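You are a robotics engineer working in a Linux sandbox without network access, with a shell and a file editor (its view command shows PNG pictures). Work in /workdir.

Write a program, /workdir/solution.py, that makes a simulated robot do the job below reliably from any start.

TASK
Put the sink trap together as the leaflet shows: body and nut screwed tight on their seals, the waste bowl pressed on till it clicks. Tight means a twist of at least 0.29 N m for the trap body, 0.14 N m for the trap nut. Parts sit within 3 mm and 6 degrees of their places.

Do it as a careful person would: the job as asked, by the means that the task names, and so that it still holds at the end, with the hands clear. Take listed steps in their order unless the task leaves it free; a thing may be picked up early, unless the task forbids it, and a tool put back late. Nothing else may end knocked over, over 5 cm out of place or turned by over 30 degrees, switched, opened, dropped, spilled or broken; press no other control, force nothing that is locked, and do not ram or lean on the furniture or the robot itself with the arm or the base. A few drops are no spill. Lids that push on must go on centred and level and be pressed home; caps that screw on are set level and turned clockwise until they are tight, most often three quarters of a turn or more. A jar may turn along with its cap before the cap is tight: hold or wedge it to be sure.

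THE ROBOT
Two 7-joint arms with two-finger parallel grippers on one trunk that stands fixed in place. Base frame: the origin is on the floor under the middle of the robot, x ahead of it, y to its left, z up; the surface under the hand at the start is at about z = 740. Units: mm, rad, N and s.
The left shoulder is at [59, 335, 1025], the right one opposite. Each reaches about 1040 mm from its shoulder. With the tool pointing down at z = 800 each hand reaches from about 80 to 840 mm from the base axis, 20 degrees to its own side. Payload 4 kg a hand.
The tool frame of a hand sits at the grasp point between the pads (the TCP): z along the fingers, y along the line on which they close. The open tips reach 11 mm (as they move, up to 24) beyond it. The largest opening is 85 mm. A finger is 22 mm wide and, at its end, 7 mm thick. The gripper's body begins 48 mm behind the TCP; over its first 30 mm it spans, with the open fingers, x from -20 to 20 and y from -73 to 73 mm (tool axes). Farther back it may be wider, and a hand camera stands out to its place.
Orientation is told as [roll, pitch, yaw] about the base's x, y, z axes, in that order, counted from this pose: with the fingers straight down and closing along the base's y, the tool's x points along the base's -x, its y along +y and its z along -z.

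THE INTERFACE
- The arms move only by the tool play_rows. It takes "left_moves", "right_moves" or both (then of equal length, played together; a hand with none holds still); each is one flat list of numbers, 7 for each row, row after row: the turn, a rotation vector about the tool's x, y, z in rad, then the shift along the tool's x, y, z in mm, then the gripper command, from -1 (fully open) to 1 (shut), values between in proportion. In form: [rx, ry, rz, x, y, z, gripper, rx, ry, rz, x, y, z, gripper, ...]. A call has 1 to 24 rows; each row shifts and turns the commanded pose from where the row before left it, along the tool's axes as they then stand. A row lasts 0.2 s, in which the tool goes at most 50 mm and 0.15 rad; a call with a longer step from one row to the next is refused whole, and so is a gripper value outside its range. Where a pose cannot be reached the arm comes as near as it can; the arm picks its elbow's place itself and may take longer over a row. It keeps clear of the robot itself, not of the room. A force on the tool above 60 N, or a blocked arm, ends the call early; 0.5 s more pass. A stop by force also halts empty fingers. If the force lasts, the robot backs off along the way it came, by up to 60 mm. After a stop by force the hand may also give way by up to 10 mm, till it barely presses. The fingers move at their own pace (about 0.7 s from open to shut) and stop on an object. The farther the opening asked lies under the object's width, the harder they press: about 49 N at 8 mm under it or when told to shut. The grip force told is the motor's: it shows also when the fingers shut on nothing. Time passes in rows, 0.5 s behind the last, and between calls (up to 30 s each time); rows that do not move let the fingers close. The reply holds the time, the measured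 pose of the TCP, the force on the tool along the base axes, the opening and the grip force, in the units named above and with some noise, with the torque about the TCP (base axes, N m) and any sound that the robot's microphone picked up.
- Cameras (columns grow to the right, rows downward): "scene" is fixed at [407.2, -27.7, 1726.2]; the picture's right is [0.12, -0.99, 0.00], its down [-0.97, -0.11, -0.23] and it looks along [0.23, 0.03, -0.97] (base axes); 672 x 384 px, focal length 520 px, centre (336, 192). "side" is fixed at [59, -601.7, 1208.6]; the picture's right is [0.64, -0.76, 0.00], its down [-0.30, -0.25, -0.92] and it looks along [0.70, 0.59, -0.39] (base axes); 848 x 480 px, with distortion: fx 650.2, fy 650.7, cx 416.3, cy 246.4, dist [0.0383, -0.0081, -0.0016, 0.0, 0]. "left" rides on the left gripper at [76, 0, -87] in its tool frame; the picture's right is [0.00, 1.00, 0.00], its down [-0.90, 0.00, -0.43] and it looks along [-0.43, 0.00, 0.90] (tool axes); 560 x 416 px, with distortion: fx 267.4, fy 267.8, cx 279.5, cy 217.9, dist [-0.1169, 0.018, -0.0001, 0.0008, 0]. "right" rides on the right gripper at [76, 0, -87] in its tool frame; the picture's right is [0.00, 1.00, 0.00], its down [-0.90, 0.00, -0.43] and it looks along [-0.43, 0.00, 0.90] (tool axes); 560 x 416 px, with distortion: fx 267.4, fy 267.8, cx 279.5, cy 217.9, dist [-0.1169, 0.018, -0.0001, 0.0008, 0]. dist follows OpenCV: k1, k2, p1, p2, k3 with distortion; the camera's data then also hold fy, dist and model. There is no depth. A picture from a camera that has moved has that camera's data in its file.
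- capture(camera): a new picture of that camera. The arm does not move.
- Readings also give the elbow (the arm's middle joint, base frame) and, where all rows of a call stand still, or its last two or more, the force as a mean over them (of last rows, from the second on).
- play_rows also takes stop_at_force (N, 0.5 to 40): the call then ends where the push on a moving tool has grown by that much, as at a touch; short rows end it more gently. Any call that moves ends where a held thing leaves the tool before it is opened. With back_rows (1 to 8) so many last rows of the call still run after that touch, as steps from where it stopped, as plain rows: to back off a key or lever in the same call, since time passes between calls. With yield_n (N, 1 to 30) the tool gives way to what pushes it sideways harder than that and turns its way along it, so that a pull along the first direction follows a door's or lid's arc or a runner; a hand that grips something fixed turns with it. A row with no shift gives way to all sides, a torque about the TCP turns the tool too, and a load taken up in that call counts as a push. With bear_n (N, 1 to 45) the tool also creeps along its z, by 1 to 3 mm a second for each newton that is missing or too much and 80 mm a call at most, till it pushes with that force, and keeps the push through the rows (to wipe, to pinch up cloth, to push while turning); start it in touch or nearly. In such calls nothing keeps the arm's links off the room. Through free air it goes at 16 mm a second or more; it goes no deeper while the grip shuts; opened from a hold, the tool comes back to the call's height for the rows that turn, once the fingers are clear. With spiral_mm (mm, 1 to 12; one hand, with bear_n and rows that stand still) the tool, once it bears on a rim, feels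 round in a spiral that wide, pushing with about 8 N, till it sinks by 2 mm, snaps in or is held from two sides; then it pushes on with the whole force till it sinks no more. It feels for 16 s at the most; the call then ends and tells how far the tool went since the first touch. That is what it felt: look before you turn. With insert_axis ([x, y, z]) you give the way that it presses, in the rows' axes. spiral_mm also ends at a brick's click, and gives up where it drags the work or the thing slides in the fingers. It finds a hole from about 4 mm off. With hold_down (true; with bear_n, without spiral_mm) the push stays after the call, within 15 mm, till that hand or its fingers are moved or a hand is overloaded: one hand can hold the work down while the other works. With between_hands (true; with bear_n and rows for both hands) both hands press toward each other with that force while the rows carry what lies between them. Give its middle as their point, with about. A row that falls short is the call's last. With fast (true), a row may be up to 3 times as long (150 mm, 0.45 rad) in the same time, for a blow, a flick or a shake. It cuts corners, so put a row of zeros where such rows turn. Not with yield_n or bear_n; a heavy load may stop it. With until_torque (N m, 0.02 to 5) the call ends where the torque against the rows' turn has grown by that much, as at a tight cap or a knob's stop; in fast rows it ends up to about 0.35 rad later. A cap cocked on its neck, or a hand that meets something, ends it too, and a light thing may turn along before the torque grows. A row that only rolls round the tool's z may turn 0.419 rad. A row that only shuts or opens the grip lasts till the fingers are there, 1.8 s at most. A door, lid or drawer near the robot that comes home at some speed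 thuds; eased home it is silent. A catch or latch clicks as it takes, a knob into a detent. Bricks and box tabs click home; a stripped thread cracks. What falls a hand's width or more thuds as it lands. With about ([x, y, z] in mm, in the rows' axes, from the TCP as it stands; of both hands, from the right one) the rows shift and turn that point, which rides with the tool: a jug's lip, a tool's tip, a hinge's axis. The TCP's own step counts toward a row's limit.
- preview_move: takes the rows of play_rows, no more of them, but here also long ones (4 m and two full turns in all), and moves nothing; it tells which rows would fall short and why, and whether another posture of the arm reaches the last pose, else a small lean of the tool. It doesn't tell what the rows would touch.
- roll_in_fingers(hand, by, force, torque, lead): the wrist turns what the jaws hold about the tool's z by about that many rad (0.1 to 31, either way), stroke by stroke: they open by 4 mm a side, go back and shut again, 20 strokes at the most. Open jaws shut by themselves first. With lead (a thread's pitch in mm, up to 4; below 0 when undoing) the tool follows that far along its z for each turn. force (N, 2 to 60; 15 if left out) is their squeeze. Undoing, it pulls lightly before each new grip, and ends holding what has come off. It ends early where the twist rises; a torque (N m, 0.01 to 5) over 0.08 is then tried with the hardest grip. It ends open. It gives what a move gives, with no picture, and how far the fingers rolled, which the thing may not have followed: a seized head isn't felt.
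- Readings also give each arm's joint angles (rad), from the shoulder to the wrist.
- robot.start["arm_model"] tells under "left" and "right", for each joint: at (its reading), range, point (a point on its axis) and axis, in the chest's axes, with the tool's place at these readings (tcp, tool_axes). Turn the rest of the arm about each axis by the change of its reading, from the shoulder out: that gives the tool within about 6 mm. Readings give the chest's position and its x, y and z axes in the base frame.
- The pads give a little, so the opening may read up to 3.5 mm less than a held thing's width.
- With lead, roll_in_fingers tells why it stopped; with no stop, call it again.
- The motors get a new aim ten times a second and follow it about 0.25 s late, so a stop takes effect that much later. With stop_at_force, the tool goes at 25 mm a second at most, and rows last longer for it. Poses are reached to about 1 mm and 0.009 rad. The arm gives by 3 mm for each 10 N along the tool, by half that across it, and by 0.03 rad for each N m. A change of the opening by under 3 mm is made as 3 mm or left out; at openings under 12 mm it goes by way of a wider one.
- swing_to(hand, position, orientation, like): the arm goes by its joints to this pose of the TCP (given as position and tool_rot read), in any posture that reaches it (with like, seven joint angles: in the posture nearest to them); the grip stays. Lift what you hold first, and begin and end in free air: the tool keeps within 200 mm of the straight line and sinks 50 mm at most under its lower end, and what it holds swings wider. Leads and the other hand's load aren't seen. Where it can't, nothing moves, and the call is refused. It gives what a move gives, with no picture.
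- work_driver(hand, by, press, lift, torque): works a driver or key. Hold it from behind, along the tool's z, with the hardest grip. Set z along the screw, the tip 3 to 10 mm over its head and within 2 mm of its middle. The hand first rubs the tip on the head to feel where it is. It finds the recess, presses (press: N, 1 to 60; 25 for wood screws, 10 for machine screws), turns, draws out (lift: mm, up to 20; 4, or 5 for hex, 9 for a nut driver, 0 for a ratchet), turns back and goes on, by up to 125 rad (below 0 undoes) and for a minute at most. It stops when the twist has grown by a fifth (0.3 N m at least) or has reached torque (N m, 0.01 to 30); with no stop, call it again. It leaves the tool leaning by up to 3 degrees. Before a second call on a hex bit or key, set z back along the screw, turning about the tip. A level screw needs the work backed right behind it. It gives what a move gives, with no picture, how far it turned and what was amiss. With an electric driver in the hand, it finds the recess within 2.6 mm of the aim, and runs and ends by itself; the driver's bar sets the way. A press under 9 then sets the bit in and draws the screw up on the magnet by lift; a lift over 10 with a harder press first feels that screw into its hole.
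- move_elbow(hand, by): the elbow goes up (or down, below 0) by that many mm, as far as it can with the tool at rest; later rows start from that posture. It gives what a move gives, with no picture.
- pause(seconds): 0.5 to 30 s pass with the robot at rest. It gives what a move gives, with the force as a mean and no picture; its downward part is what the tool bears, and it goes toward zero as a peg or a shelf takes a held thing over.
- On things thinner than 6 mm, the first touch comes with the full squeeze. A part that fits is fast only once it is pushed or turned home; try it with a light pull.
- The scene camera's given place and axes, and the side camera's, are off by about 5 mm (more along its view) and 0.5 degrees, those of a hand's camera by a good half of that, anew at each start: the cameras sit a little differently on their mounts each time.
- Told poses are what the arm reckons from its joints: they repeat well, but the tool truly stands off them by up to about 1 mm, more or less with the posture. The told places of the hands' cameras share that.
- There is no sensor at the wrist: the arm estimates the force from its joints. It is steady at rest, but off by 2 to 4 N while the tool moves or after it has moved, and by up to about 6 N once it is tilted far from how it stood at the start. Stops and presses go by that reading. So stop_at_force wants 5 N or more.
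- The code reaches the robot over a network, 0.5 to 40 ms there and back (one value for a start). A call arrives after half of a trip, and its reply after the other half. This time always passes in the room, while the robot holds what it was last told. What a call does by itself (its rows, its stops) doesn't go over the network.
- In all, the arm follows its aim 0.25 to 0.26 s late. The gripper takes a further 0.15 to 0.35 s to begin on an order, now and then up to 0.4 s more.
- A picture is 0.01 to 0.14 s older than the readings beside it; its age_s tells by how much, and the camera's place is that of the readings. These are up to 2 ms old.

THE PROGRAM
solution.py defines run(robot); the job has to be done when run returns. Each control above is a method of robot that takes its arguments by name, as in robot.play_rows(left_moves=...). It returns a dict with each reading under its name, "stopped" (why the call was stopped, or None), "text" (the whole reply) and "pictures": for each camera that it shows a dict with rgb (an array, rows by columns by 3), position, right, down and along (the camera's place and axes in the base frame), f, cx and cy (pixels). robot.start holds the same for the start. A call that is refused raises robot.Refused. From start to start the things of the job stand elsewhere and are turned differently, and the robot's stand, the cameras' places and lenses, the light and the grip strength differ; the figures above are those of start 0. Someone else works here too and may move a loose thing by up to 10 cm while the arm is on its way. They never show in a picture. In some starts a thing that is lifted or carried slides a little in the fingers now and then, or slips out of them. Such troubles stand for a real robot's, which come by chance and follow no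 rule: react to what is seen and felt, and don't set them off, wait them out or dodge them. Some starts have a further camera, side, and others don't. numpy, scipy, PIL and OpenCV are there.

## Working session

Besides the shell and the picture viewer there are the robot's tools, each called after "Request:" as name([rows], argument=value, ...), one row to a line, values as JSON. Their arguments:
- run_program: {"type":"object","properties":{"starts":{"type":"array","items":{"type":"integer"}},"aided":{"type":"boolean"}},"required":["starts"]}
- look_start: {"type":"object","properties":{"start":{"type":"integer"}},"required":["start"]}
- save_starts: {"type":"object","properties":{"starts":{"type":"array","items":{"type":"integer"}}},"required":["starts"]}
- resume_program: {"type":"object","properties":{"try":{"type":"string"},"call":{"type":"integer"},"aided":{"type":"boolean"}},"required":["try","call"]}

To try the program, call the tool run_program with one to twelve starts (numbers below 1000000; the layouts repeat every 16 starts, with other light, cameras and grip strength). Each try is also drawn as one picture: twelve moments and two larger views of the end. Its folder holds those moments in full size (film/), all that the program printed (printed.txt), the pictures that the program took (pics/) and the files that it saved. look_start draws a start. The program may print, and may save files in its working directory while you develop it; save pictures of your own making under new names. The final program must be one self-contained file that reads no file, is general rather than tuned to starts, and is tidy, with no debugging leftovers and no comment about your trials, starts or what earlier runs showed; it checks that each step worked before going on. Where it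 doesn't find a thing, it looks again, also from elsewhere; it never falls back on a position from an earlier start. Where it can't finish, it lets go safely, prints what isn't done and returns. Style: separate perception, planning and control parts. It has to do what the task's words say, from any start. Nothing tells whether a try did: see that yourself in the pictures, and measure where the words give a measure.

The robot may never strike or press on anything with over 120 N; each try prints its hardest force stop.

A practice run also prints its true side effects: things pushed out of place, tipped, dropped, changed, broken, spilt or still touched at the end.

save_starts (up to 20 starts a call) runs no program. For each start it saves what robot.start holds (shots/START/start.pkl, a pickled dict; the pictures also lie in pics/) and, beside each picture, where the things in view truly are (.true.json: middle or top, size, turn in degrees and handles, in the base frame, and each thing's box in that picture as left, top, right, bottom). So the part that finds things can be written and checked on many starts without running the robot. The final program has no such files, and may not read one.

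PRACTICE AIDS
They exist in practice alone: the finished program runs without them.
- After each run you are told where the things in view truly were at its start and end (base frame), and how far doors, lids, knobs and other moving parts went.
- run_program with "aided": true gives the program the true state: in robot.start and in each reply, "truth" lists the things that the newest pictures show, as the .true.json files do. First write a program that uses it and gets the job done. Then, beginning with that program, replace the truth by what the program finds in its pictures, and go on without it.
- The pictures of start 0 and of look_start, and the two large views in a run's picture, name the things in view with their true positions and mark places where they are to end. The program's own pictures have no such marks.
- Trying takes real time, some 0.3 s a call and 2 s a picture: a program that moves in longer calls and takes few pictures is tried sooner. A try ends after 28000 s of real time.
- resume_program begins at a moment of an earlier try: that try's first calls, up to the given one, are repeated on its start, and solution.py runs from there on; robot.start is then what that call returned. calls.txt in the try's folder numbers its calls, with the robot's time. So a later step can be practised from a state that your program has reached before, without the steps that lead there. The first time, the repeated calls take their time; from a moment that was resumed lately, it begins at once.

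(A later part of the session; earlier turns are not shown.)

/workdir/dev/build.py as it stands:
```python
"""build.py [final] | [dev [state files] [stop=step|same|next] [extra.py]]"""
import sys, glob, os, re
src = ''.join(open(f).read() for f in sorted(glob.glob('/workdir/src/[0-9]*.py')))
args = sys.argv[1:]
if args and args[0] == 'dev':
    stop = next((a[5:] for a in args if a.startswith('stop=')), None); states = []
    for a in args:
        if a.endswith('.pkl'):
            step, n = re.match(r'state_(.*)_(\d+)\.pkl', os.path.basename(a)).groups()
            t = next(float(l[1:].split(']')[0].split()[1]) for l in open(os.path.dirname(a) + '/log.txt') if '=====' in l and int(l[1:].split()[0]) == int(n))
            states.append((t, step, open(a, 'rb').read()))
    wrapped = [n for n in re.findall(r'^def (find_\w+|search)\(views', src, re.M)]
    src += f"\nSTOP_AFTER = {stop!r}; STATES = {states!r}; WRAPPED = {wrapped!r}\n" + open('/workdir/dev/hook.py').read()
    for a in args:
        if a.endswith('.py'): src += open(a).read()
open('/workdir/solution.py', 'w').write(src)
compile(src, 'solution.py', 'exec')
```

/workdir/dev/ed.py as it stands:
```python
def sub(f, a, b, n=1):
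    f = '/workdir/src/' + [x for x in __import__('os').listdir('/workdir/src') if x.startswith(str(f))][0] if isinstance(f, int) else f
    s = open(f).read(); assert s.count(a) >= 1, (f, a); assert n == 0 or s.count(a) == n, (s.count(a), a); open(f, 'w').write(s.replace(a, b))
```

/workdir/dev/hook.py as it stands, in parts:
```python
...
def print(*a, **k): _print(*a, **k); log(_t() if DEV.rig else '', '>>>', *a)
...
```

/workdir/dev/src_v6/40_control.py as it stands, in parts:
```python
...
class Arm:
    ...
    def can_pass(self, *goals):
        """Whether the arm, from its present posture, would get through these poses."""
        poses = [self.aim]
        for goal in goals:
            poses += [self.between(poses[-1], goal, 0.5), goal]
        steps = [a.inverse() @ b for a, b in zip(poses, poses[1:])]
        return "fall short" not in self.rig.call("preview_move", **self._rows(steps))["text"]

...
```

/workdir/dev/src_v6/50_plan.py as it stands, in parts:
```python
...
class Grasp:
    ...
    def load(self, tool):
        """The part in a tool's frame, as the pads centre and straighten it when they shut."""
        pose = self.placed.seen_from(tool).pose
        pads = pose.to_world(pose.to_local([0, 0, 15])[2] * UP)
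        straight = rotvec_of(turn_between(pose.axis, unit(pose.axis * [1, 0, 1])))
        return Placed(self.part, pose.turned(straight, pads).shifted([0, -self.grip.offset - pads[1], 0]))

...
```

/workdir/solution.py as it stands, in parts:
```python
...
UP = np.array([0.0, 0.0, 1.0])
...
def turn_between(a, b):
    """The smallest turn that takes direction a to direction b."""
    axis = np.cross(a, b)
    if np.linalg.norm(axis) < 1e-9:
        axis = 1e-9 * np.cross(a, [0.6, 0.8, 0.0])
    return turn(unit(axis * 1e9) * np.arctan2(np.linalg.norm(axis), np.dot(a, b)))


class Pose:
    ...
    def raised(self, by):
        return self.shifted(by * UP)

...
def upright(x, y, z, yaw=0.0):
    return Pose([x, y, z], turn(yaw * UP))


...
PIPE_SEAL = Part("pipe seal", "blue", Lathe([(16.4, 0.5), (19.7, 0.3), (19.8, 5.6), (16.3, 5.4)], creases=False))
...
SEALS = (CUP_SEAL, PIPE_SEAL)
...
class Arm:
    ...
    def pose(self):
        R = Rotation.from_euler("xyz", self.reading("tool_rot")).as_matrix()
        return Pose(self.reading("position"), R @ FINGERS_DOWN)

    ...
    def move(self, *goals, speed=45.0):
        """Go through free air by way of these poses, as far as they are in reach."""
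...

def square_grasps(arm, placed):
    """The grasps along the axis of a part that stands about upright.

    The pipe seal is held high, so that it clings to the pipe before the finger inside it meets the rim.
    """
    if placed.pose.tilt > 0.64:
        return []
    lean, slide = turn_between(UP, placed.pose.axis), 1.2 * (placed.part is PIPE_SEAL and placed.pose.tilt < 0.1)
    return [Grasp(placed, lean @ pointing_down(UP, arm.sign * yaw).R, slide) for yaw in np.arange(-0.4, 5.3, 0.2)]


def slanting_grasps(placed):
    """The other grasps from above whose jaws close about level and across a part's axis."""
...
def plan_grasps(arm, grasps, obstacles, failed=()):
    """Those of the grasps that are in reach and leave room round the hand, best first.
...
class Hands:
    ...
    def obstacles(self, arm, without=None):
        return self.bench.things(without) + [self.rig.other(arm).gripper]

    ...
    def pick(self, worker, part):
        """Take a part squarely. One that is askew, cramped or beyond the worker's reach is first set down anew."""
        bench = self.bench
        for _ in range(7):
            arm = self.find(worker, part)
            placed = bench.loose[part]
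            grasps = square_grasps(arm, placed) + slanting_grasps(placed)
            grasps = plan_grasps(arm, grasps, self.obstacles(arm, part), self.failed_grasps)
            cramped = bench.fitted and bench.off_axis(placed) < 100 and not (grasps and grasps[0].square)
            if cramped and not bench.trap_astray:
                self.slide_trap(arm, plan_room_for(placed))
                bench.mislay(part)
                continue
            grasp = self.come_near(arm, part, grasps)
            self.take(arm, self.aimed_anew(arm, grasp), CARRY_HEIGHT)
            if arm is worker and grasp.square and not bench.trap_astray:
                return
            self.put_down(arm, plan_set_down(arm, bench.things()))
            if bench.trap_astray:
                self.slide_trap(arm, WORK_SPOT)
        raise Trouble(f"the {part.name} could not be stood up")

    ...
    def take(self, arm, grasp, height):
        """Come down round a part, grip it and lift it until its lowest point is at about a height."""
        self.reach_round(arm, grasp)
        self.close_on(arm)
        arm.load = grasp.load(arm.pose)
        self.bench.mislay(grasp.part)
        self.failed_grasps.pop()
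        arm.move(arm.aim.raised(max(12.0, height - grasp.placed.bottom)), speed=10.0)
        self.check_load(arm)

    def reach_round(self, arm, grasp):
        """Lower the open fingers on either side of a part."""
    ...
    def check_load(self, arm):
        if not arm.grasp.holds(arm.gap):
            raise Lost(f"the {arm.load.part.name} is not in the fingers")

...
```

View /workdir/runs/080_start116/film.png

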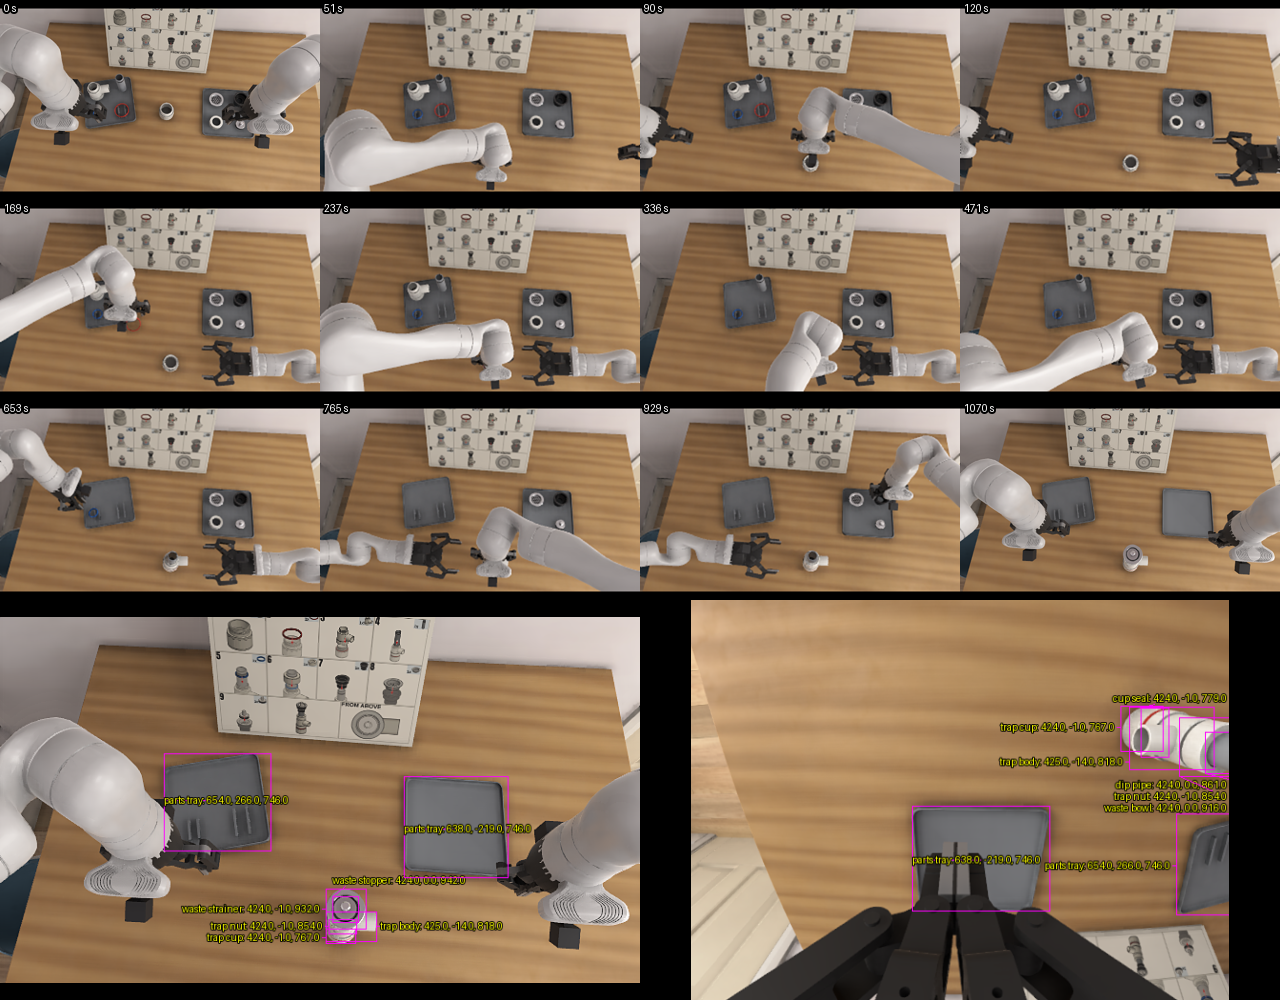

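```bash
cd /workdir && for s in 114 121; do echo == $s; awk '{print $1, $2, $4}' runs/080_start$s/calls.txt | sed -n '255,345p' | tr '\n' ';' | sed 's/play_rows/p/g; s/capture/c/g; s/preview_move/PREV/g'; echo; python3 - <<EOF
import glob,json
for f in sorted(glob.glob('/workdir/runs/080_start$s/pics/*_left.json')):
    n=int(f.split('/')[-1][:3])
    if 280<n<380: print(n, json.load(open(f))['position'], end='; ')
EOF
echo; done; grep -n "def find_trap_and_load" -B2 -A32 src/35_find.py
```

```text
== 114
255 421.9 p;256 422.6 p;257 423.4 p;258 424.1 p;259 424.1 c;260 424.1 c;261 430.1 p;262 431.8 p;263 433.4 p;264 434.3 p;265 434.3 c;266 434.3 c;267 435.8 p;268 439.8 p;269 439.8 c;270 440.1 PREV;271 441.4 p;272 442.3 p;273 446.4 p;274 446.4 c;275 447.2 p;276 448.7 p;277 450.2 p;278 451.4 p;279 452.7 p;280 453.6 p;281 455.3 p;282 457.0 p;283 458.3 p;284 458.3 c;285 460.1 p;286 460.1 c;287 461.4 p;288 461.4 c;289 467.0 PREV;290 468.7 p;291 471.0 p;292 475.1 p;293 475.2 c;294 475.9 p;295 476.9 p;296 478.4 p;297 479.7 p;298 481.2 p;299 486.4 p;300 486.4 c;301 486.4 c;302 488.6 p;303 489.3 p;304 489.3 c;305 489.3 c;306 490.9 p;307 490.9 c;308 491.0 c;309 493.6 p;310 494.7 p;311 496.1 p;312 496.1 c;313 496.1 c;314 497.9 p;315 500.0 p;316 501.3 p;317 502.0 p;318 502.7 p;319 504.5 p;320 507.0 p;321 508.1 p;322 509.0 p;323 510.1 p;324 511.0 p;325 511.0 c;326 511.0 c;327 513.0 p;328 515.1 p;329 516.2 p;330 516.9 p;331 517.6 p;332 518.3 p;333 519.0 p;334 519.7 p;335 520.4 p;336 521.9 p;337 524.4 p;338 526.9 p;339 529.5 p;340 530.5 p;341 531.5 p;342 532.6 p;343 533.9 p;344 533.9 c;345 533.9 c;
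283 [343.5, -0.4, 1048.2]; 286 [344.7, -0.2, 1036.4]; 295 [344.8, 0.6, 1036.5]; 302 [345.3, 0.4, 1033.1]; 306 [529.4, 258.5, 976.2]; 311 [528.6, 274.4, 889.8]; 322 [507.9, 328.8, 976.3]; 324 [509.4, 188.2, 977.0]; 326 [528.7, 259.2, 976.5]; 331 [557.6, 195.6, 883.7]; 339 [344.2, 15.6, 1035.3]; 343 [341.4, 15.3, 1023.1]; 346 [341.8, 14.8, 1022.2]; 351 [341.2, 14.8, 1044.2]; 365 [458.6, -65.7, 1037.7]; 
== 121
255 450.2 p;256 450.2 c;257 450.6 PREV;258 451.9 p;259 452.8 p;260 456.9 p;261 457.0 c;262 457.7 p;263 459.3 p;264 460.4 p;265 461.4 p;266 462.7 p;267 463.6 p;268 465.4 p;269 466.9 p;270 468.2 p;271 468.2 c;272 470.0 p;273 470.0 c;274 471.4 p;275 471.4 c;276 478.9 p;277 479.0 c;278 480.7 p;279 480.7 c;280 482.1 p;281 482.1 c;282 489.0 PREV;283 490.6 p;284 495.9 p;285 500.0 p;286 500.0 c;287 500.8 p;288 501.6 p;289 503.1 p;290 504.2 p;291 505.5 p;292 509.3 p;293 512.9 p;294 512.9 c;295 512.9 c;296 515.1 p;297 515.1 c;298 515.1 c;299 517.6 p;300 519.2 p;301 520.5 p;302 520.5 c;303 520.6 c;304 522.4 p;305 524.2 p;306 525.5 p;307 526.3 p;308 527.0 p;309 527.7 p;310 529.5 p;311 532.0 p;312 534.5 p;313 535.7 p;314 536.6 p;315 537.7 p;316 538.6 p;317 538.7 c;318 538.7 c;319 540.5 p;320 542.9 p;321 544.8 p;322 545.5 p;323 546.2 p;324 547.8 p;325 550.3 p;326 552.8 p;327 555.4 p;328 556.5 p;329 557.4 p;330 558.5 p;331 559.9 p;332 559.9 c;333 559.9 c;334 562.8 p;335 566.1 swing_to;336 569.4 p;337 573.4 swing_to;338 574.7 p;339 576.8 p;340 579.6 p;341 579.6 c;342 581.9 PREV;343 583.1 p;344 583.8 p;345 588.1 p;
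283 [343.9, -0.7, 1037.2]; 289 [344.4, -0.6, 1032.6]; 293 [449.9, 361.3, 975.9]; 298 [450.6, 377.0, 889.2]; 309 [429.8, 430.6, 975.8]; 311 [429.4, 290.8, 976.1]; 313 [449.9, 360.9, 976.5]; 315 [386.3, 441.4, 977.4]; 317 [386.6, 300.5, 977.1]; 319 [406.0, 371.6, 976.2]; 325 [519.8, 301.7, 885.0]; 333 [346.1, 16.8, 1036.4]; 336 [345.6, 14.9, 1025.1]; 342 [345.8, 14.5, 1043.7]; 357 [422.7, -76.5, 1037.8]; 373 [344.2, -0.6, 1037.1]; 
164-
165-
166:def find_trap_and_load(views, trap, held, tool):
167-    """Sightings of the trap and of the part held over it, from one fit so that they agree."""
168-    trap, pads = best_of(views, [trap], grid([8, 0, 0], [0, 8, 0], step=1.0), [held]), tool.advanced(10.0)
169-    sigma = [3, 3, 0.4, 1e-4, 1e-4, spin_freedom(trap.part)] + in_hand_freedom(held.part)
170-
171-    def fitted_from(start):
172-        return fit(views, lambda x: [nudged(trap, x[:6], Pose(trap.pose.p)), nudged(start, x[6:], pads)], sigma)
173-
174-    stayed, slid = fitted_from(held), fitted_from(rough_in_hand(views, held, tool, [trap]))
175-    return slid if slid[1].score > stayed[1].score + 0.03 else stayed
176-
177-
178-def find_trap_and_rider(views, trap, part, askew=False):
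179-    """Sightings of the trap and of a part that sits on it: on its axis, or else askew.
180-
181-    The part counts as absent if the trap's edges that it ought to hide show better than its own.
182-    """
183-    trap = best_of(views, [trap], grid([8, 0, 0], [0, 8, 0], step=1.0))
184-    seated = Placed(part, trap.pose.raised(SEAT[part]))
185-    guesses, shifts = [seated], np.outer(np.arange(-1.0, trap.part.height - SEAT[part] + 6), UP)
186-    if askew or part in SEALS:
187-        tilts = (0.1, 0.2, 0.34, 0.5, 0.68) if part in SEALS else (0.1, 0.2, 0.34)
188-        guesses += [seated.turned(tilt * level(k * np.pi / 4)) for tilt in tilts for k in range(8)]
189-    if askew:
190-        shifts = (shifts[::2, None] + grid([8, 0, 0], [0, 8, 0], step=2.0)).reshape(-1, 3)
191-    rider = best_of(views, guesses, shifts, [trap], penalty=0.001)
192-    rider = with_spout_found(views, rider, [trap])
193-    play, lean = (1.5, 0.08) if askew or part in SEALS else (0.5, 0.02)
194-    sigma = [3, 3, 0.4, 1e-4, 1e-4, spin_freedom(trap.part), play, play, 3, lean, lean, spin_freedom(part)]
195-
196-    def things(x):
197-        return [nudged(trap, x[:6], Pose(trap.pose.p)), nudged(rider, x[6:] + [*x[:3], 0, 0, 0], Pose(rider.middle))]
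198-
```

```bash
cd /workdir && python3 - <<'EOF'
exec(open('/workdir/dev/ed.py').read())
sub(50, '''def square_grasps(arm, placed):
    """The grasps along the axis of a part that stands about upright.

    The pipe seal is held high, so that it clings to the pipe before the finger inside it meets the rim.
    """
    if placed.pose.tilt > 0.64:
        return []
    lean, slide = turn_between(UP, placed.pose.axis), 1.2 * (placed.part is PIPE_SEAL and placed.pose.tilt < 0.1)
''', '''def square_grasps(arm, placed, failed=()):
    """The grasps along the axis of a part that stands about upright.

    The pipe seal is held high, so that it clings to the pipe before the finger inside it meets the rim.
    A seal is taken a little lower for each grasp on it that has failed.
    """
    if placed.pose.tilt > 0.64:
        return []
    lean, slide = turn_between(UP, placed.pose.axis), 0.0
    if placed.part in SEALS and placed.pose.tilt < 0.1:
        misses = sum(grasp.part is placed.part for grasp in failed)
        slide = max(1.2 * (placed.part is PIPE_SEAL) - 0.6 * misses, -0.6)
''')
sub(55, '''            grasps = square_grasps(arm, placed) + slanting_grasps(placed)
            grasps = plan_grasps(arm, grasps, self.obstacles(arm, part), self.failed_grasps)
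            cramped''', '''            grasps = square_grasps(arm, placed, self.failed_grasps) + slanting_grasps(placed)
            grasps = plan_grasps(arm, grasps, self.obstacles(arm, part), self.failed_grasps)
            cramped''')
sub(55, '''        self.failed_grasps.pop()
        arm.move(arm.aim.raised(max(12.0, height - grasp.placed.bottom)), speed=10.0)
        self.check_load(arm)
''', '''        arm.move(arm.aim.raised(max(12.0, height - grasp.placed.bottom)), speed=10.0)
        self.check_load(arm)
        self.failed_grasps.pop()
''')
EOF
python3 dev/build.py && python3 dev/lint.py && cp solution.py dev/final_c.py && rm -rf dev/src_v7 && cp -r src dev/src_v7
```

```text
unused __matmul__
2232 lines
[] []
```

Request:
run_program(starts=[124,125,126,127,128,129,130,131,132,133,134,135])

```text
start 124: the program ran to its end; ended at 841 s after 485 calls; force stops 0; side effects: none; picture: runs/088_start124/film.png
truly, at the start (base frame, mm): trap cup middle [613.0, 18.0, 767.0], turned 59.0 degrees; cup seal middle [576.0, 193.0, 754.0], turned -109.0 degrees; dip pipe middle [666.0, 147.0, 794.0], turned -109.0 degrees; pipe seal middle [608.0, 284.0, 755.0], turned -109.0 degrees; waste strainer middle [694.0, -211.0, 752.0], turned -103.0 degrees; waste stopper middle [579.0, -281.0, 760.0], turned -103.0 degrees; trap body middle [690.0, 238.0, 781.0], turned -109.0 degrees; trap nut middle [600.0, -188.0, 755.0], turned -103.0 degrees; waste bowl middle [673.0, -301.0, 765.0], turned -103.0 degrees; parts tray middle [638.0, 222.0, 746.0], turned -109.0 degrees; parts tray middle [637.0, -245.0, 746.0], turned -103.0 degrees; leaflet middle [892.0, 92.0, 873.0], turned -87.0 degrees
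truly, at the end (base frame, mm): trap cup middle [425.0, 1.0, 767.0], turned 86.0 degrees; cup seal middle [426.0, 1.0, 779.0], turned -74.0 degrees; dip pipe middle [424.0, 1.0, 861.0], turned -111.0 degrees; pipe seal middle [424.0, 0.0, 858.0], turned -108.0 degrees; waste strainer middle [424.0, 1.0, 932.0], turned -102.0 degrees; waste stopper middle [425.0, 2.0, 942.0], turned -103.0 degrees; trap body middle [426.0, -13.0, 818.0], turned -84.0 degrees; trap nut middle [425.0, 1.0, 854.0], turned -101.0 degrees; waste bowl middle [424.0, 1.0, 916.0], turned -102.0 degrees; parts tray middle [637.0, -245.0, 746.0], turned -103.0 degrees; parts tray middle [638.0, 222.0, 746.0], turned -109.0 degrees
The trap body is tight: 0.45 N m.
The trap nut is tight: 0.73 N m.
The trap is put together.

start 125: the program ran to its end; ended at 1104 s after 610 calls; force stops 0; side effects: none; picture: runs/088_start125/film.png
truly, at the start (base frame, mm): trap cup middle [571.0, 38.0, 767.0], turned -63.0 degrees; cup seal middle [585.0, 184.0, 754.0], turned -87.0 degrees; dip pipe middle [686.0, 176.0, 794.0], turned -87.0 degrees; pipe seal middle [580.0, 280.0, 755.0], turned -87.0 degrees; waste strainer middle [683.0, -179.0, 752.0], turned -90.0 degrees; waste stopper middle [587.0, -273.0, 760.0], turned -90.0 degrees; trap body middle [672.0, 270.0, 781.0], turned -87.0 degrees; trap nut middle [587.0, -177.0, 755.0], turned -90.0 degrees; waste bowl middle [683.0, -271.0, 765.0], turned -90.0 degrees; parts tray middle [635.0, -225.0, 746.0], turned -90.0 degrees; parts tray middle [630.0, 235.0, 746.0], turned -87.0 degrees
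truly, at the end (base frame, mm): trap cup middle [419.0, 0.0, 767.0], turned -59.0 degrees; cup seal middle [419.0, 0.0, 779.0], turned -82.0 degrees; dip pipe middle [419.0, 0.0, 861.0], turned -85.0 degrees; pipe seal middle [420.0, 0.0, 858.0], turned 19.0 degrees; waste strainer middle [420.0, 0.0, 932.0], turned -90.0 degrees; waste stopper middle [421.0, 1.0, 942.0], turned -90.0 degrees; trap body middle [420.0, -14.0, 818.0], turned -87.0 degrees; trap nut middle [419.0, 0.0, 854.0], turned -89.0 degrees; waste bowl middle [419.0, 0.0, 916.0], turned -90.0 degrees; parts tray middle [631.0, 235.0, 746.0], turned -87.0 degrees; parts tray middle [635.0, -225.0, 746.0], turned -90.0 degrees
The trap body is tight: 0.66 N m.
fit pipe seal: the pipe seal slipped out of the fingers
fit pipe seal: the pipe seal slipped out of the fingers
fit pipe seal: the pipe seal slipped out of the fingers
The trap nut is tight: 0.46 N m.
The trap is put together.

start 126: the program ran to its end; ended at 1256 s after 639 calls; force stops 0; side effects: trap pipe seal on the floor; picture: runs/088_start126/film.png
truly, at the start (base frame, mm): trap cup middle [617.0, 65.0, 767.0], turned -12.0 degrees; cup seal middle [637.0, 274.0, 754.0], turned -105.0 degrees; dip pipe middle [730.0, 235.0, 794.0], turned -105.0 degrees; pipe seal middle [661.0, 367.0, 755.0], turned -105.0 degrees; waste strainer middle [731.0, -65.0, 752.0], turned -80.0 degrees; waste stopper middle [654.0, -174.0, 760.0], turned -80.0 degrees; trap body middle [746.0, 329.0, 781.0], turned -105.0 degrees; trap nut middle [636.0, -80.0, 755.0], turned -80.0 degrees; waste bowl middle [748.0, -155.0, 765.0], turned -80.0 degrees; parts tray middle [696.0, 308.0, 746.0], turned -105.0 degrees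; parts tray middle [692.0, -118.0, 746.0], turned -80.0 degrees
truly, at the end (base frame, mm): trap cup middle [423.0, 8.0, 767.0], turned 6.0 degrees; cup seal middle [424.0, 9.0, 779.0], turned -86.0 degrees; dip pipe middle [423.0, 8.0, 861.0], turned -108.0 degrees; pipe seal middle [-115.0, 688.0, 20.0], turned -78.0 degrees; waste strainer middle [731.0, -65.0, 752.0], turned -80.0 degrees; waste stopper middle [654.0, -174.0, 760.0], turned -80.0 degrees; trap body middle [423.0, -5.0, 818.0], turned -89.0 degrees; trap nut middle [636.0, -80.0, 755.0], turned -80.0 degrees; waste bowl middle [748.0, -155.0, 765.0], turned -80.0 degrees; parts tray middle [696.0, 308.0, 746.0], turned -105.0 degrees; parts tray middle [692.0, -118.0, 746.0], turned -80.0 degrees
The trap body is tight: 0.52 N m.
fit pipe seal: the pipe seal is not in the fingers
fit pipe seal: the pipe seal was not found
fit pipe seal: the pipe seal was not found
fit pipe seal: the pipe seal was not found
fit pipe seal: the pipe seal was not found
fit pipe seal: the pipe seal was not found
fit pipe seal: the pipe seal was not found
fit pipe seal: the pipe seal was not found
Not done: fit pipe seal, fit nut, fit bowl, fit strainer, fit stopper, stand clear

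start 127: the program ran to its end; ended at 864 s after 490 calls; force stops 0; side effects: none; picture: runs/088_start127/film.png
truly, at the start (base frame, mm): trap cup middle [616.0, -132.0, 767.0], turned 102.0 degrees; cup seal middle [538.0, 93.0, 754.0], turned -109.0 degrees; dip pipe middle [628.0, 47.0, 794.0], turned -109.0 degrees; pipe seal middle [569.0, 183.0, 755.0], turned -109.0 degrees; waste strainer middle [642.0, -299.0, 752.0], turned -85.0 degrees; waste stopper middle [553.0, -401.0, 760.0], turned -85.0 degrees; trap body middle [651.0, 139.0, 781.0], turned -109.0 degrees; trap nut middle [546.0, -305.0, 755.0], turned -85.0 degrees; waste bowl middle [649.0, -391.0, 765.0], turned -85.0 degrees; parts tray middle [597.0, -349.0, 746.0], turned -85.0 degrees; parts tray middle [599.0, 123.0, 746.0], turned -109.0 degrees
truly, at the end (base frame, mm): trap cup middle [422.0, -3.0, 767.0], turned 121.0 degrees; cup seal middle [421.0, -1.0, 779.0], turned -85.0 degrees; dip pipe middle [421.0, -3.0, 861.0], turned -113.0 degrees; pipe seal middle [422.0, -3.0, 858.0], turned -112.0 degrees; waste strainer middle [421.0, -3.0, 932.0], turned -85.0 degrees; waste stopper middle [422.0, -2.0, 942.0], turned -85.0 degrees; trap body middle [421.0, -16.0, 818.0], turned -91.0 degrees; trap nut middle [422.0, -3.0, 854.0], turned -88.0 degrees; waste bowl middle [421.0, -3.0, 916.0], turned -85.0 degrees; parts tray middle [597.0, -349.0, 746.0], turned -85.0 degrees; parts tray middle [599.0, 123.0, 746.0], turned -109.0 degrees; leaflet middle [855.0, -105.0, 873.0], turned -85.0 degrees
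The trap body is tight: 0.68 N m.
The trap nut is tight: 0.47 N m.
The trap is put together.

start 128: the program ran to its end; ended at 945 s after 531 calls; force stops 0; side effects: none; picture: runs/088_start128/film.png
truly, at the start (base frame, mm): trap cup middle [624.0, -97.0, 767.0], turned -7.0 degrees; cup seal middle [598.0, 141.0, 754.0], turned -92.0 degrees; dip pipe middle [697.0, 122.0, 794.0], turned -92.0 degrees; pipe seal middle [602.0, 237.0, 755.0], turned -92.0 degrees; waste strainer middle [702.0, -248.0, 752.0], turned -96.0 degrees; waste stopper middle [597.0, -332.0, 760.0], turned -96.0 degrees; trap body middle [693.0, 217.0, 781.0], turned -92.0 degrees; trap nut middle [607.0, -236.0, 755.0], turned -96.0 degrees; waste bowl middle [693.0, -339.0, 765.0], turned -96.0 degrees; parts tray middle [648.0, 187.0, 746.0], turned -92.0 degrees; parts tray middle [650.0, -289.0, 746.0], turned -96.0 degrees
truly, at the end (base frame, mm): trap cup middle [422.0, -2.0, 767.0], turned 0.0 degrees; cup seal middle [421.0, -2.0, 779.0], turned -84.0 degrees; dip pipe middle [421.0, -2.0, 861.0], turned -92.0 degrees; pipe seal middle [421.0, -2.0, 858.0], turned -96.0 degrees; waste strainer middle [422.0, -2.0, 932.0], turned -100.0 degrees; waste stopper middle [422.0, -1.0, 942.0], turned -99.0 degrees; trap body middle [422.0, -16.0, 818.0], turned -90.0 degrees; trap nut middle [422.0, -2.0, 854.0], turned -97.0 degrees; waste bowl middle [421.0, -2.0, 916.0], turned -101.0 degrees; parts tray middle [650.0, -289.0, 746.0], turned -96.0 degrees; parts tray middle [648.0, 187.0, 746.0], turned -92.0 degrees
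The trap body is tight: 0.64 N m.
The trap nut is tight: 0.51 N m.
fit strainer: the waste strainer is no longer where it was
fit stopper: the waste stopper slipped out of the fingers
The trap is put together.

start 129: the program ran to its end; ended at 934 s after 516 calls; force stops 0; side effects: none; picture: runs/088_start129/film.png
truly, at the start (base frame, mm): trap cup middle [539.0, -64.0, 767.0], turned 4.0 degrees; cup seal middle [553.0, 77.0, 754.0], turned -86.0 degrees; dip pipe middle [654.0, 70.0, 794.0], turned -86.0 degrees; pipe seal middle [547.0, 173.0, 755.0], turned -86.0 degrees; waste strainer middle [633.0, -284.0, 752.0], turned -93.0 degrees; waste stopper middle [532.0, -373.0, 760.0], turned -93.0 degrees; trap body middle [639.0, 164.0, 781.0], turned -86.0 degrees; trap nut middle [537.0, -277.0, 755.0], turned -93.0 degrees; waste bowl middle [628.0, -376.0, 765.0], turned -93.0 degrees; parts tray middle [582.0, -327.0, 746.0], turned -93.0 degrees; parts tray middle [598.0, 128.0, 746.0], turned -86.0 degrees
truly, at the end (base frame, mm): trap cup middle [421.0, 2.0, 767.0], turned 6.0 degrees; cup seal middle [422.0, 1.0, 779.0], turned -85.0 degrees; dip pipe middle [421.0, 2.0, 861.0], turned -86.0 degrees; pipe seal middle [421.0, 1.0, 858.0], turned -87.0 degrees; waste strainer middle [421.0, 2.0, 932.0], turned -93.0 degrees; waste stopper middle [421.0, 2.0, 942.0], turned -91.0 degrees; trap body middle [422.0, -12.0, 818.0], turned -87.0 degrees; trap nut middle [421.0, 2.0, 854.0], turned -92.0 degrees; waste bowl middle [421.0, 2.0, 916.0], turned -93.0 degrees; parts tray middle [583.0, -328.0, 746.0], turned -93.0 degrees; parts tray middle [598.0, 128.0, 746.0], turned -86.0 degrees; leaflet middle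 [835.0, -124.0, 873.0], turned -86.0 degrees
The trap body is tight: 0.59 N m.
The trap nut is tight: 0.48 N m.
fit stopper: the waste stopper is no longer where it was
The trap is put together.

start 130: the program ran to its end; ended at 852 s after 478 calls; force stops 0; side effects: none; picture: runs/088_start130/film.png
truly, at the start (base frame, mm): trap cup middle [598.0, -34.0, 767.0], turned -38.0 degrees; cup seal middle [579.0, 167.0, 754.0], turned -105.0 degrees; dip pipe middle [671.0, 127.0, 794.0], turned -105.0 degrees; pipe seal middle [604.0, 259.0, 755.0], turned -105.0 degrees; waste strainer middle [685.0, -195.0, 752.0], turned -83.0 degrees; waste stopper middle [602.0, -301.0, 760.0], turned -83.0 degrees; trap body middle [689.0, 220.0, 781.0], turned -105.0 degrees; trap nut middle [590.0, -206.0, 755.0], turned -83.0 degrees; waste bowl middle [697.0, -287.0, 765.0], turned -83.0 degrees; parts tray middle [638.0, 200.0, 746.0], turned -105.0 degrees; parts tray middle [644.0, -247.0, 746.0], turned -83.0 degrees
truly, at the end (base frame, mm): trap cup middle [422.0, -1.0, 767.0], turned -16.0 degrees; cup seal middle [423.0, -2.0, 779.0], turned -82.0 degrees; dip pipe middle [422.0, -1.0, 861.0], turned -102.0 degrees; pipe seal middle [422.0, -1.0, 858.0], turned -101.0 degrees; waste strainer middle [422.0, -2.0, 932.0], turned -83.0 degrees; waste stopper middle [422.0, -1.0, 943.0], turned -83.0 degrees; trap body middle [423.0, -15.0, 818.0], turned -86.0 degrees; trap nut middle [422.0, -1.0, 854.0], turned -86.0 degrees; waste bowl middle [422.0, -1.0, 916.0], turned -80.0 degrees; parts tray middle [638.0, 200.0, 746.0], turned -105.0 degrees; parts tray middle [644.0, -247.0, 746.0], turned -83.0 degrees
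The trap body is tight: 0.67 N m.
The trap nut is tight: 0.50 N m.
The trap is put together.

start 131: the program ran to its end; ended at 1157 s after 565 calls; force stops 0; side effects: none; picture: runs/088_start131/film.png
truly, at the start (base frame, mm): trap cup middle [625.0, 40.0, 767.0], turned 70.0 degrees; cup seal middle [587.0, 227.0, 754.0], turned -90.0 degrees; dip pipe middle [687.0, 213.0, 794.0], turned -90.0 degrees; pipe seal middle [587.0, 323.0, 755.0], turned -90.0 degrees; waste strainer middle [683.0, -129.0, 752.0], turned -90.0 degrees; waste stopper middle [587.0, -223.0, 760.0], turned -90.0 degrees; trap body middle [679.0, 307.0, 781.0], turned -90.0 degrees; trap nut middle [587.0, -127.0, 755.0], turned -90.0 degrees; waste bowl middle [683.0, -221.0, 765.0], turned -90.0 degrees; parts tray middle [635.0, 275.0, 746.0], turned -90.0 degrees; parts tray middle [635.0, -175.0, 746.0], turned -90.0 degrees
truly, at the end (base frame, mm): trap cup middle [422.0, -1.0, 767.0], turned 154.0 degrees; cup seal middle [422.0, -1.0, 779.0], turned -7.0 degrees; dip pipe middle [422.0, -1.0, 861.0], turned -91.0 degrees; pipe seal middle [422.0, -1.0, 858.0], turned -94.0 degrees; waste strainer middle [422.0, 0.0, 932.0], turned -90.0 degrees; waste stopper middle [423.0, 1.0, 942.0], turned -90.0 degrees; trap body middle [421.0, -15.0, 818.0], turned -92.0 degrees; trap nut middle [422.0, -1.0, 854.0], turned -103.0 degrees; waste bowl middle [422.0, -1.0, 916.0], turned -84.0 degrees; parts tray middle [635.0, 275.0, 746.0], turned -90.0 degrees; parts tray middle [635.0, -175.0, 746.0], turned -90.0 degrees
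fit body: the trap body slipped out of the fingers
fit body: the trap body slipped out of the fingers
The trap body is tight: 0.62 N m.
The trap nut is tight: 0.34 N m.
The trap is put together.

start 132: the program ran to its end; ended at 891 s after 497 calls; force stops 0; side effects: none; picture: runs/088_start132/film.png
truly, at the start (base frame, mm): trap cup middle [622.0, 25.0, 767.0], turned -168.0 degrees; cup seal middle [619.0, 204.0, 754.0], turned -77.0 degrees; dip pipe middle [720.0, 213.0, 794.0], turned -77.0 degrees; pipe seal middle [597.0, 297.0, 755.0], turned -77.0 degrees; waste strainer middle [686.0, -174.0, 752.0], turned -91.0 degrees; waste stopper middle [589.0, -267.0, 760.0], turned -91.0 degrees; trap body middle [691.0, 303.0, 781.0], turned -77.0 degrees; trap nut middle [590.0, -171.0, 755.0], turned -91.0 degrees; waste bowl middle [685.0, -266.0, 765.0], turned -91.0 degrees; parts tray middle [655.0, 261.0, 746.0], turned -77.0 degrees; parts tray middle [638.0, -219.0, 746.0], turned -91.0 degrees
truly, at the end (base frame, mm): trap cup middle [418.0, -1.0, 767.0], turned -172.0 degrees; cup seal middle [419.0, -1.0, 779.0], turned -80.0 degrees; dip pipe middle [417.0, -1.0, 861.0], turned -73.0 degrees; pipe seal middle [418.0, -1.0, 858.0], turned -73.0 degrees; waste strainer middle [418.0, -1.0, 932.0], turned -91.0 degrees; waste stopper middle [418.0, 0.0, 942.0], turned -91.0 degrees; trap body middle [419.0, -14.0, 818.0], turned -83.0 degrees; trap nut middle [418.0, -1.0, 854.0], turned -92.0 degrees; waste bowl middle [417.0, -1.0, 916.0], turned -91.0 degrees; parts tray middle [638.0, -220.0, 746.0], turned -91.0 degrees; parts tray middle [655.0, 261.0, 746.0], turned -77.0 degrees
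The trap body is tight: 0.64 N m.
The trap nut is tight: 0.54 N m.
The trap is put together.

start 133: the program ran to its end; ended at 857 s after 491 calls; force stops 0; side effects: none; picture: runs/088_start133/film.png
truly, at the start (base frame, mm): trap cup middle [596.0, -35.0, 767.0], turned -6.0 degrees; cup seal middle [600.0, 167.0, 754.0], turned -86.0 degrees; dip pipe middle [700.0, 161.0, 794.0], turned -86.0 degrees; pipe seal middle [592.0, 263.0, 755.0], turned -86.0 degrees; waste strainer middle [687.0, -202.0, 752.0], turned -90.0 degrees; waste stopper middle [590.0, -295.0, 760.0], turned -90.0 degrees; trap body middle [685.0, 254.0, 781.0], turned -86.0 degrees; trap nut middle [591.0, -199.0, 755.0], turned -90.0 degrees; waste bowl middle [686.0, -294.0, 765.0], turned -90.0 degrees; parts tray middle [638.0, -248.0, 746.0], turned -90.0 degrees; parts tray middle [644.0, 219.0, 746.0], turned -86.0 degrees
truly, at the end (base frame, mm): trap cup middle [420.0, 1.0, 767.0], turned -9.0 degrees; cup seal middle [420.0, -1.0, 779.0], turned -80.0 degrees; dip pipe middle [419.0, 1.0, 861.0], turned -85.0 degrees; pipe seal middle [420.0, 0.0, 858.0], turned -81.0 degrees; waste strainer middle [419.0, 1.0, 932.0], turned -90.0 degrees; waste stopper middle [420.0, 2.0, 942.0], turned -90.0 degrees; trap body middle [420.0, -13.0, 818.0], turned -89.0 degrees; trap nut middle [420.0, 1.0, 854.0], turned -90.0 degrees; waste bowl middle [419.0, 1.0, 916.0], turned -90.0 degrees; parts tray middle [638.0, -247.0, 746.0], turned -90.0 degrees; parts tray middle [644.0, 219.0, 746.0], turned -86.0 degrees
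The trap body is tight: 0.54 N m.
The trap nut is tight: 0.49 N m.
The trap is put together.

start 134: the program ran to its end; ended at 1023 s after 572 calls; force stops 0; side effects: none; picture: runs/088_start134/film.png
truly, at the start (base frame, mm): trap cup middle [566.0, -140.0, 767.0], turned -15.0 degrees; cup seal middle [618.0, 75.0, 754.0], turned -78.0 degrees; dip pipe middle [719.0, 83.0, 794.0], turned -78.0 degrees; pipe seal middle [597.0, 169.0, 755.0], turned -78.0 degrees; waste strainer middle [687.0, -304.0, 752.0], turned -81.0 degrees; waste stopper middle [607.0, -412.0, 760.0], turned -81.0 degrees; trap body middle [690.0, 173.0, 781.0], turned -78.0 degrees; trap nut middle [592.0, -317.0, 755.0], turned -81.0 degrees; waste bowl middle [701.0, -395.0, 765.0], turned -81.0 degrees; parts tray middle [647.0, -357.0, 746.0], turned -81.0 degrees; parts tray middle [654.0, 132.0, 746.0], turned -78.0 degrees; leaflet middle [911.0, -158.0, 873.0], turned -87.0 degrees
truly, at the end (base frame, mm): trap cup middle [423.0, -1.0, 767.0], turned -20.0 degrees; cup seal middle [424.0, -1.0, 779.0], turned -85.0 degrees; dip pipe middle [422.0, 0.0, 861.0], turned -78.0 degrees; pipe seal middle [423.0, -1.0, 858.0], turned -169.0 degrees; waste strainer middle [423.0, 0.0, 932.0], turned -81.0 degrees; waste stopper middle [423.0, 0.0, 942.0], turned -81.0 degrees; trap body middle [424.0, -14.0, 818.0], turned -87.0 degrees; trap nut middle [423.0, -1.0, 854.0], turned -80.0 degrees; waste bowl middle [422.0, 0.0, 916.0], turned -80.0 degrees; parts tray middle [647.0, -357.0, 746.0], turned -81.0 degrees; parts tray middle [655.0, 132.0, 746.0], turned -77.0 degrees
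set out cup: the trap cup is no longer where it was
The trap body is tight: 0.55 N m.
fit pipe seal: the pipe seal slipped out of the fingers
The trap nut is tight: 0.35 N m.
The trap is put together.

start 135: the program ran to its end; ended at 993 s after 567 calls; force stops 0; side effects: none; picture: runs/088_start135/film.png
truly, at the start (base frame, mm): trap cup middle [543.0, 25.0, 767.0], turned -78.0 degrees; cup seal middle [597.0, 174.0, 754.0], turned -105.0 degrees; dip pipe middle [691.0, 135.0, 794.0], turned -105.0 degrees; pipe seal middle [622.0, 266.0, 755.0], turned -105.0 degrees; waste strainer middle [683.0, -179.0, 752.0], turned -90.0 degrees; waste stopper middle [587.0, -273.0, 760.0], turned -90.0 degrees; trap body middle [707.0, 228.0, 781.0], turned -105.0 degrees; trap nut middle [587.0, -177.0, 755.0], turned -90.0 degrees; waste bowl middle [683.0, -271.0, 765.0], turned -90.0 degrees; parts tray middle [656.0, 208.0, 746.0], turned -105.0 degrees; parts tray middle [635.0, -225.0, 746.0], turned -90.0 degrees
truly, at the end (base frame, mm): trap cup middle [421.0, 4.0, 767.0], turned -71.0 degrees; cup seal middle [422.0, 5.0, 779.0], turned -97.0 degrees; dip pipe middle [420.0, 5.0, 861.0], turned -116.0 degrees; pipe seal middle [420.0, 4.0, 858.0], turned -113.0 degrees; waste strainer middle [420.0, 5.0, 932.0], turned -90.0 degrees; waste stopper middle [421.0, 6.0, 942.0], turned -90.0 degrees; trap body middle [418.0, -9.0, 818.0], turned -100.0 degrees; trap nut middle [421.0, 4.0, 854.0], turned -94.0 degrees; waste bowl middle [420.0, 5.0, 916.0], turned -95.0 degrees; parts tray middle [635.0, -225.0, 746.0], turned -90.0 degrees; parts tray middle [656.0, 208.0, 746.0], turned -105.0 degrees
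set out cup: the trap cup slipped out of the fingers
set out cup: the cup did not show clearly from all sides
The trap body is tight: 0.68 N m.
The trap nut is tight: 0.64 N m.
The trap is put together.
```

```bash
cd /workdir; cmp solution.py dev/final_c.py && echo same; wc -l solution.py; ls runs | tail -15; cat runs/088_start126/printed.txt; ls runs/088_start126 runs/088_start126/pics | head -80
```

```text
same
2231 solution.py
085_start122
086_start122
087_start122
088_start124
088_start125
088_start126
088_start127
088_start128
088_start129
088_start130
088_start131
088_start132
088_start133
088_start134
088_start135
The trap body is tight: 0.52 N m.
fit pipe seal: the pipe seal is not in the fingers
fit pipe seal: the pipe seal was not found
fit pipe seal: the pipe seal was not found
fit pipe seal: the pipe seal was not found
fit pipe seal: the pipe seal was not found
fit pipe seal: the pipe seal was not found
fit pipe seal: the pipe seal was not found
fit pipe seal: the pipe seal was not found
Not done: fit pipe seal, fit nut, fit bowl, fit strainer, fit stopper, stand clear
runs/088_start126:
calls.txt
film
film.png
pics
printed.txt
solution.py

runs/088_start126/pics:
000_left.json
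000_left.png
000_right.json
000_right.png
000_scene.json
000_scene.png
000_side.json
000_side.png
007_left.json
007_left.png
010_right.json
010_right.png
013_left.json
013_left.png
015_right.json
015_right.png
018_left.json
018_left.png
020_right.json
020_right.png
023_left.json
023_left.png
025_left.json
025_left.png
030_left.json
030_left.png
045_left.json
045_left.png
047_left.json
047_left.png
049_left.json
049_left.png
052_left.json
052_left.png
055_left.json
055_left.png
061_right.json
061_right.png
064_right.json
064_right.png
066_right.json
066_right.png
069_right.json
069_right.png
071_right.json
071_right.png
079_left.json
079_left.png
085_left.json
085_left.png
092_left.json
092_left.png
093_right.json
093_right.png
095_left.json
095_left.png
096_right.json
096_right.png
101_left.json
101_left.png
102_right.json
102_right.png
115_left.json
115_left.png
116_right.json
116_right.png
119_left.json
119_left.png
124_left.json
124_left.png
133_left.json
```

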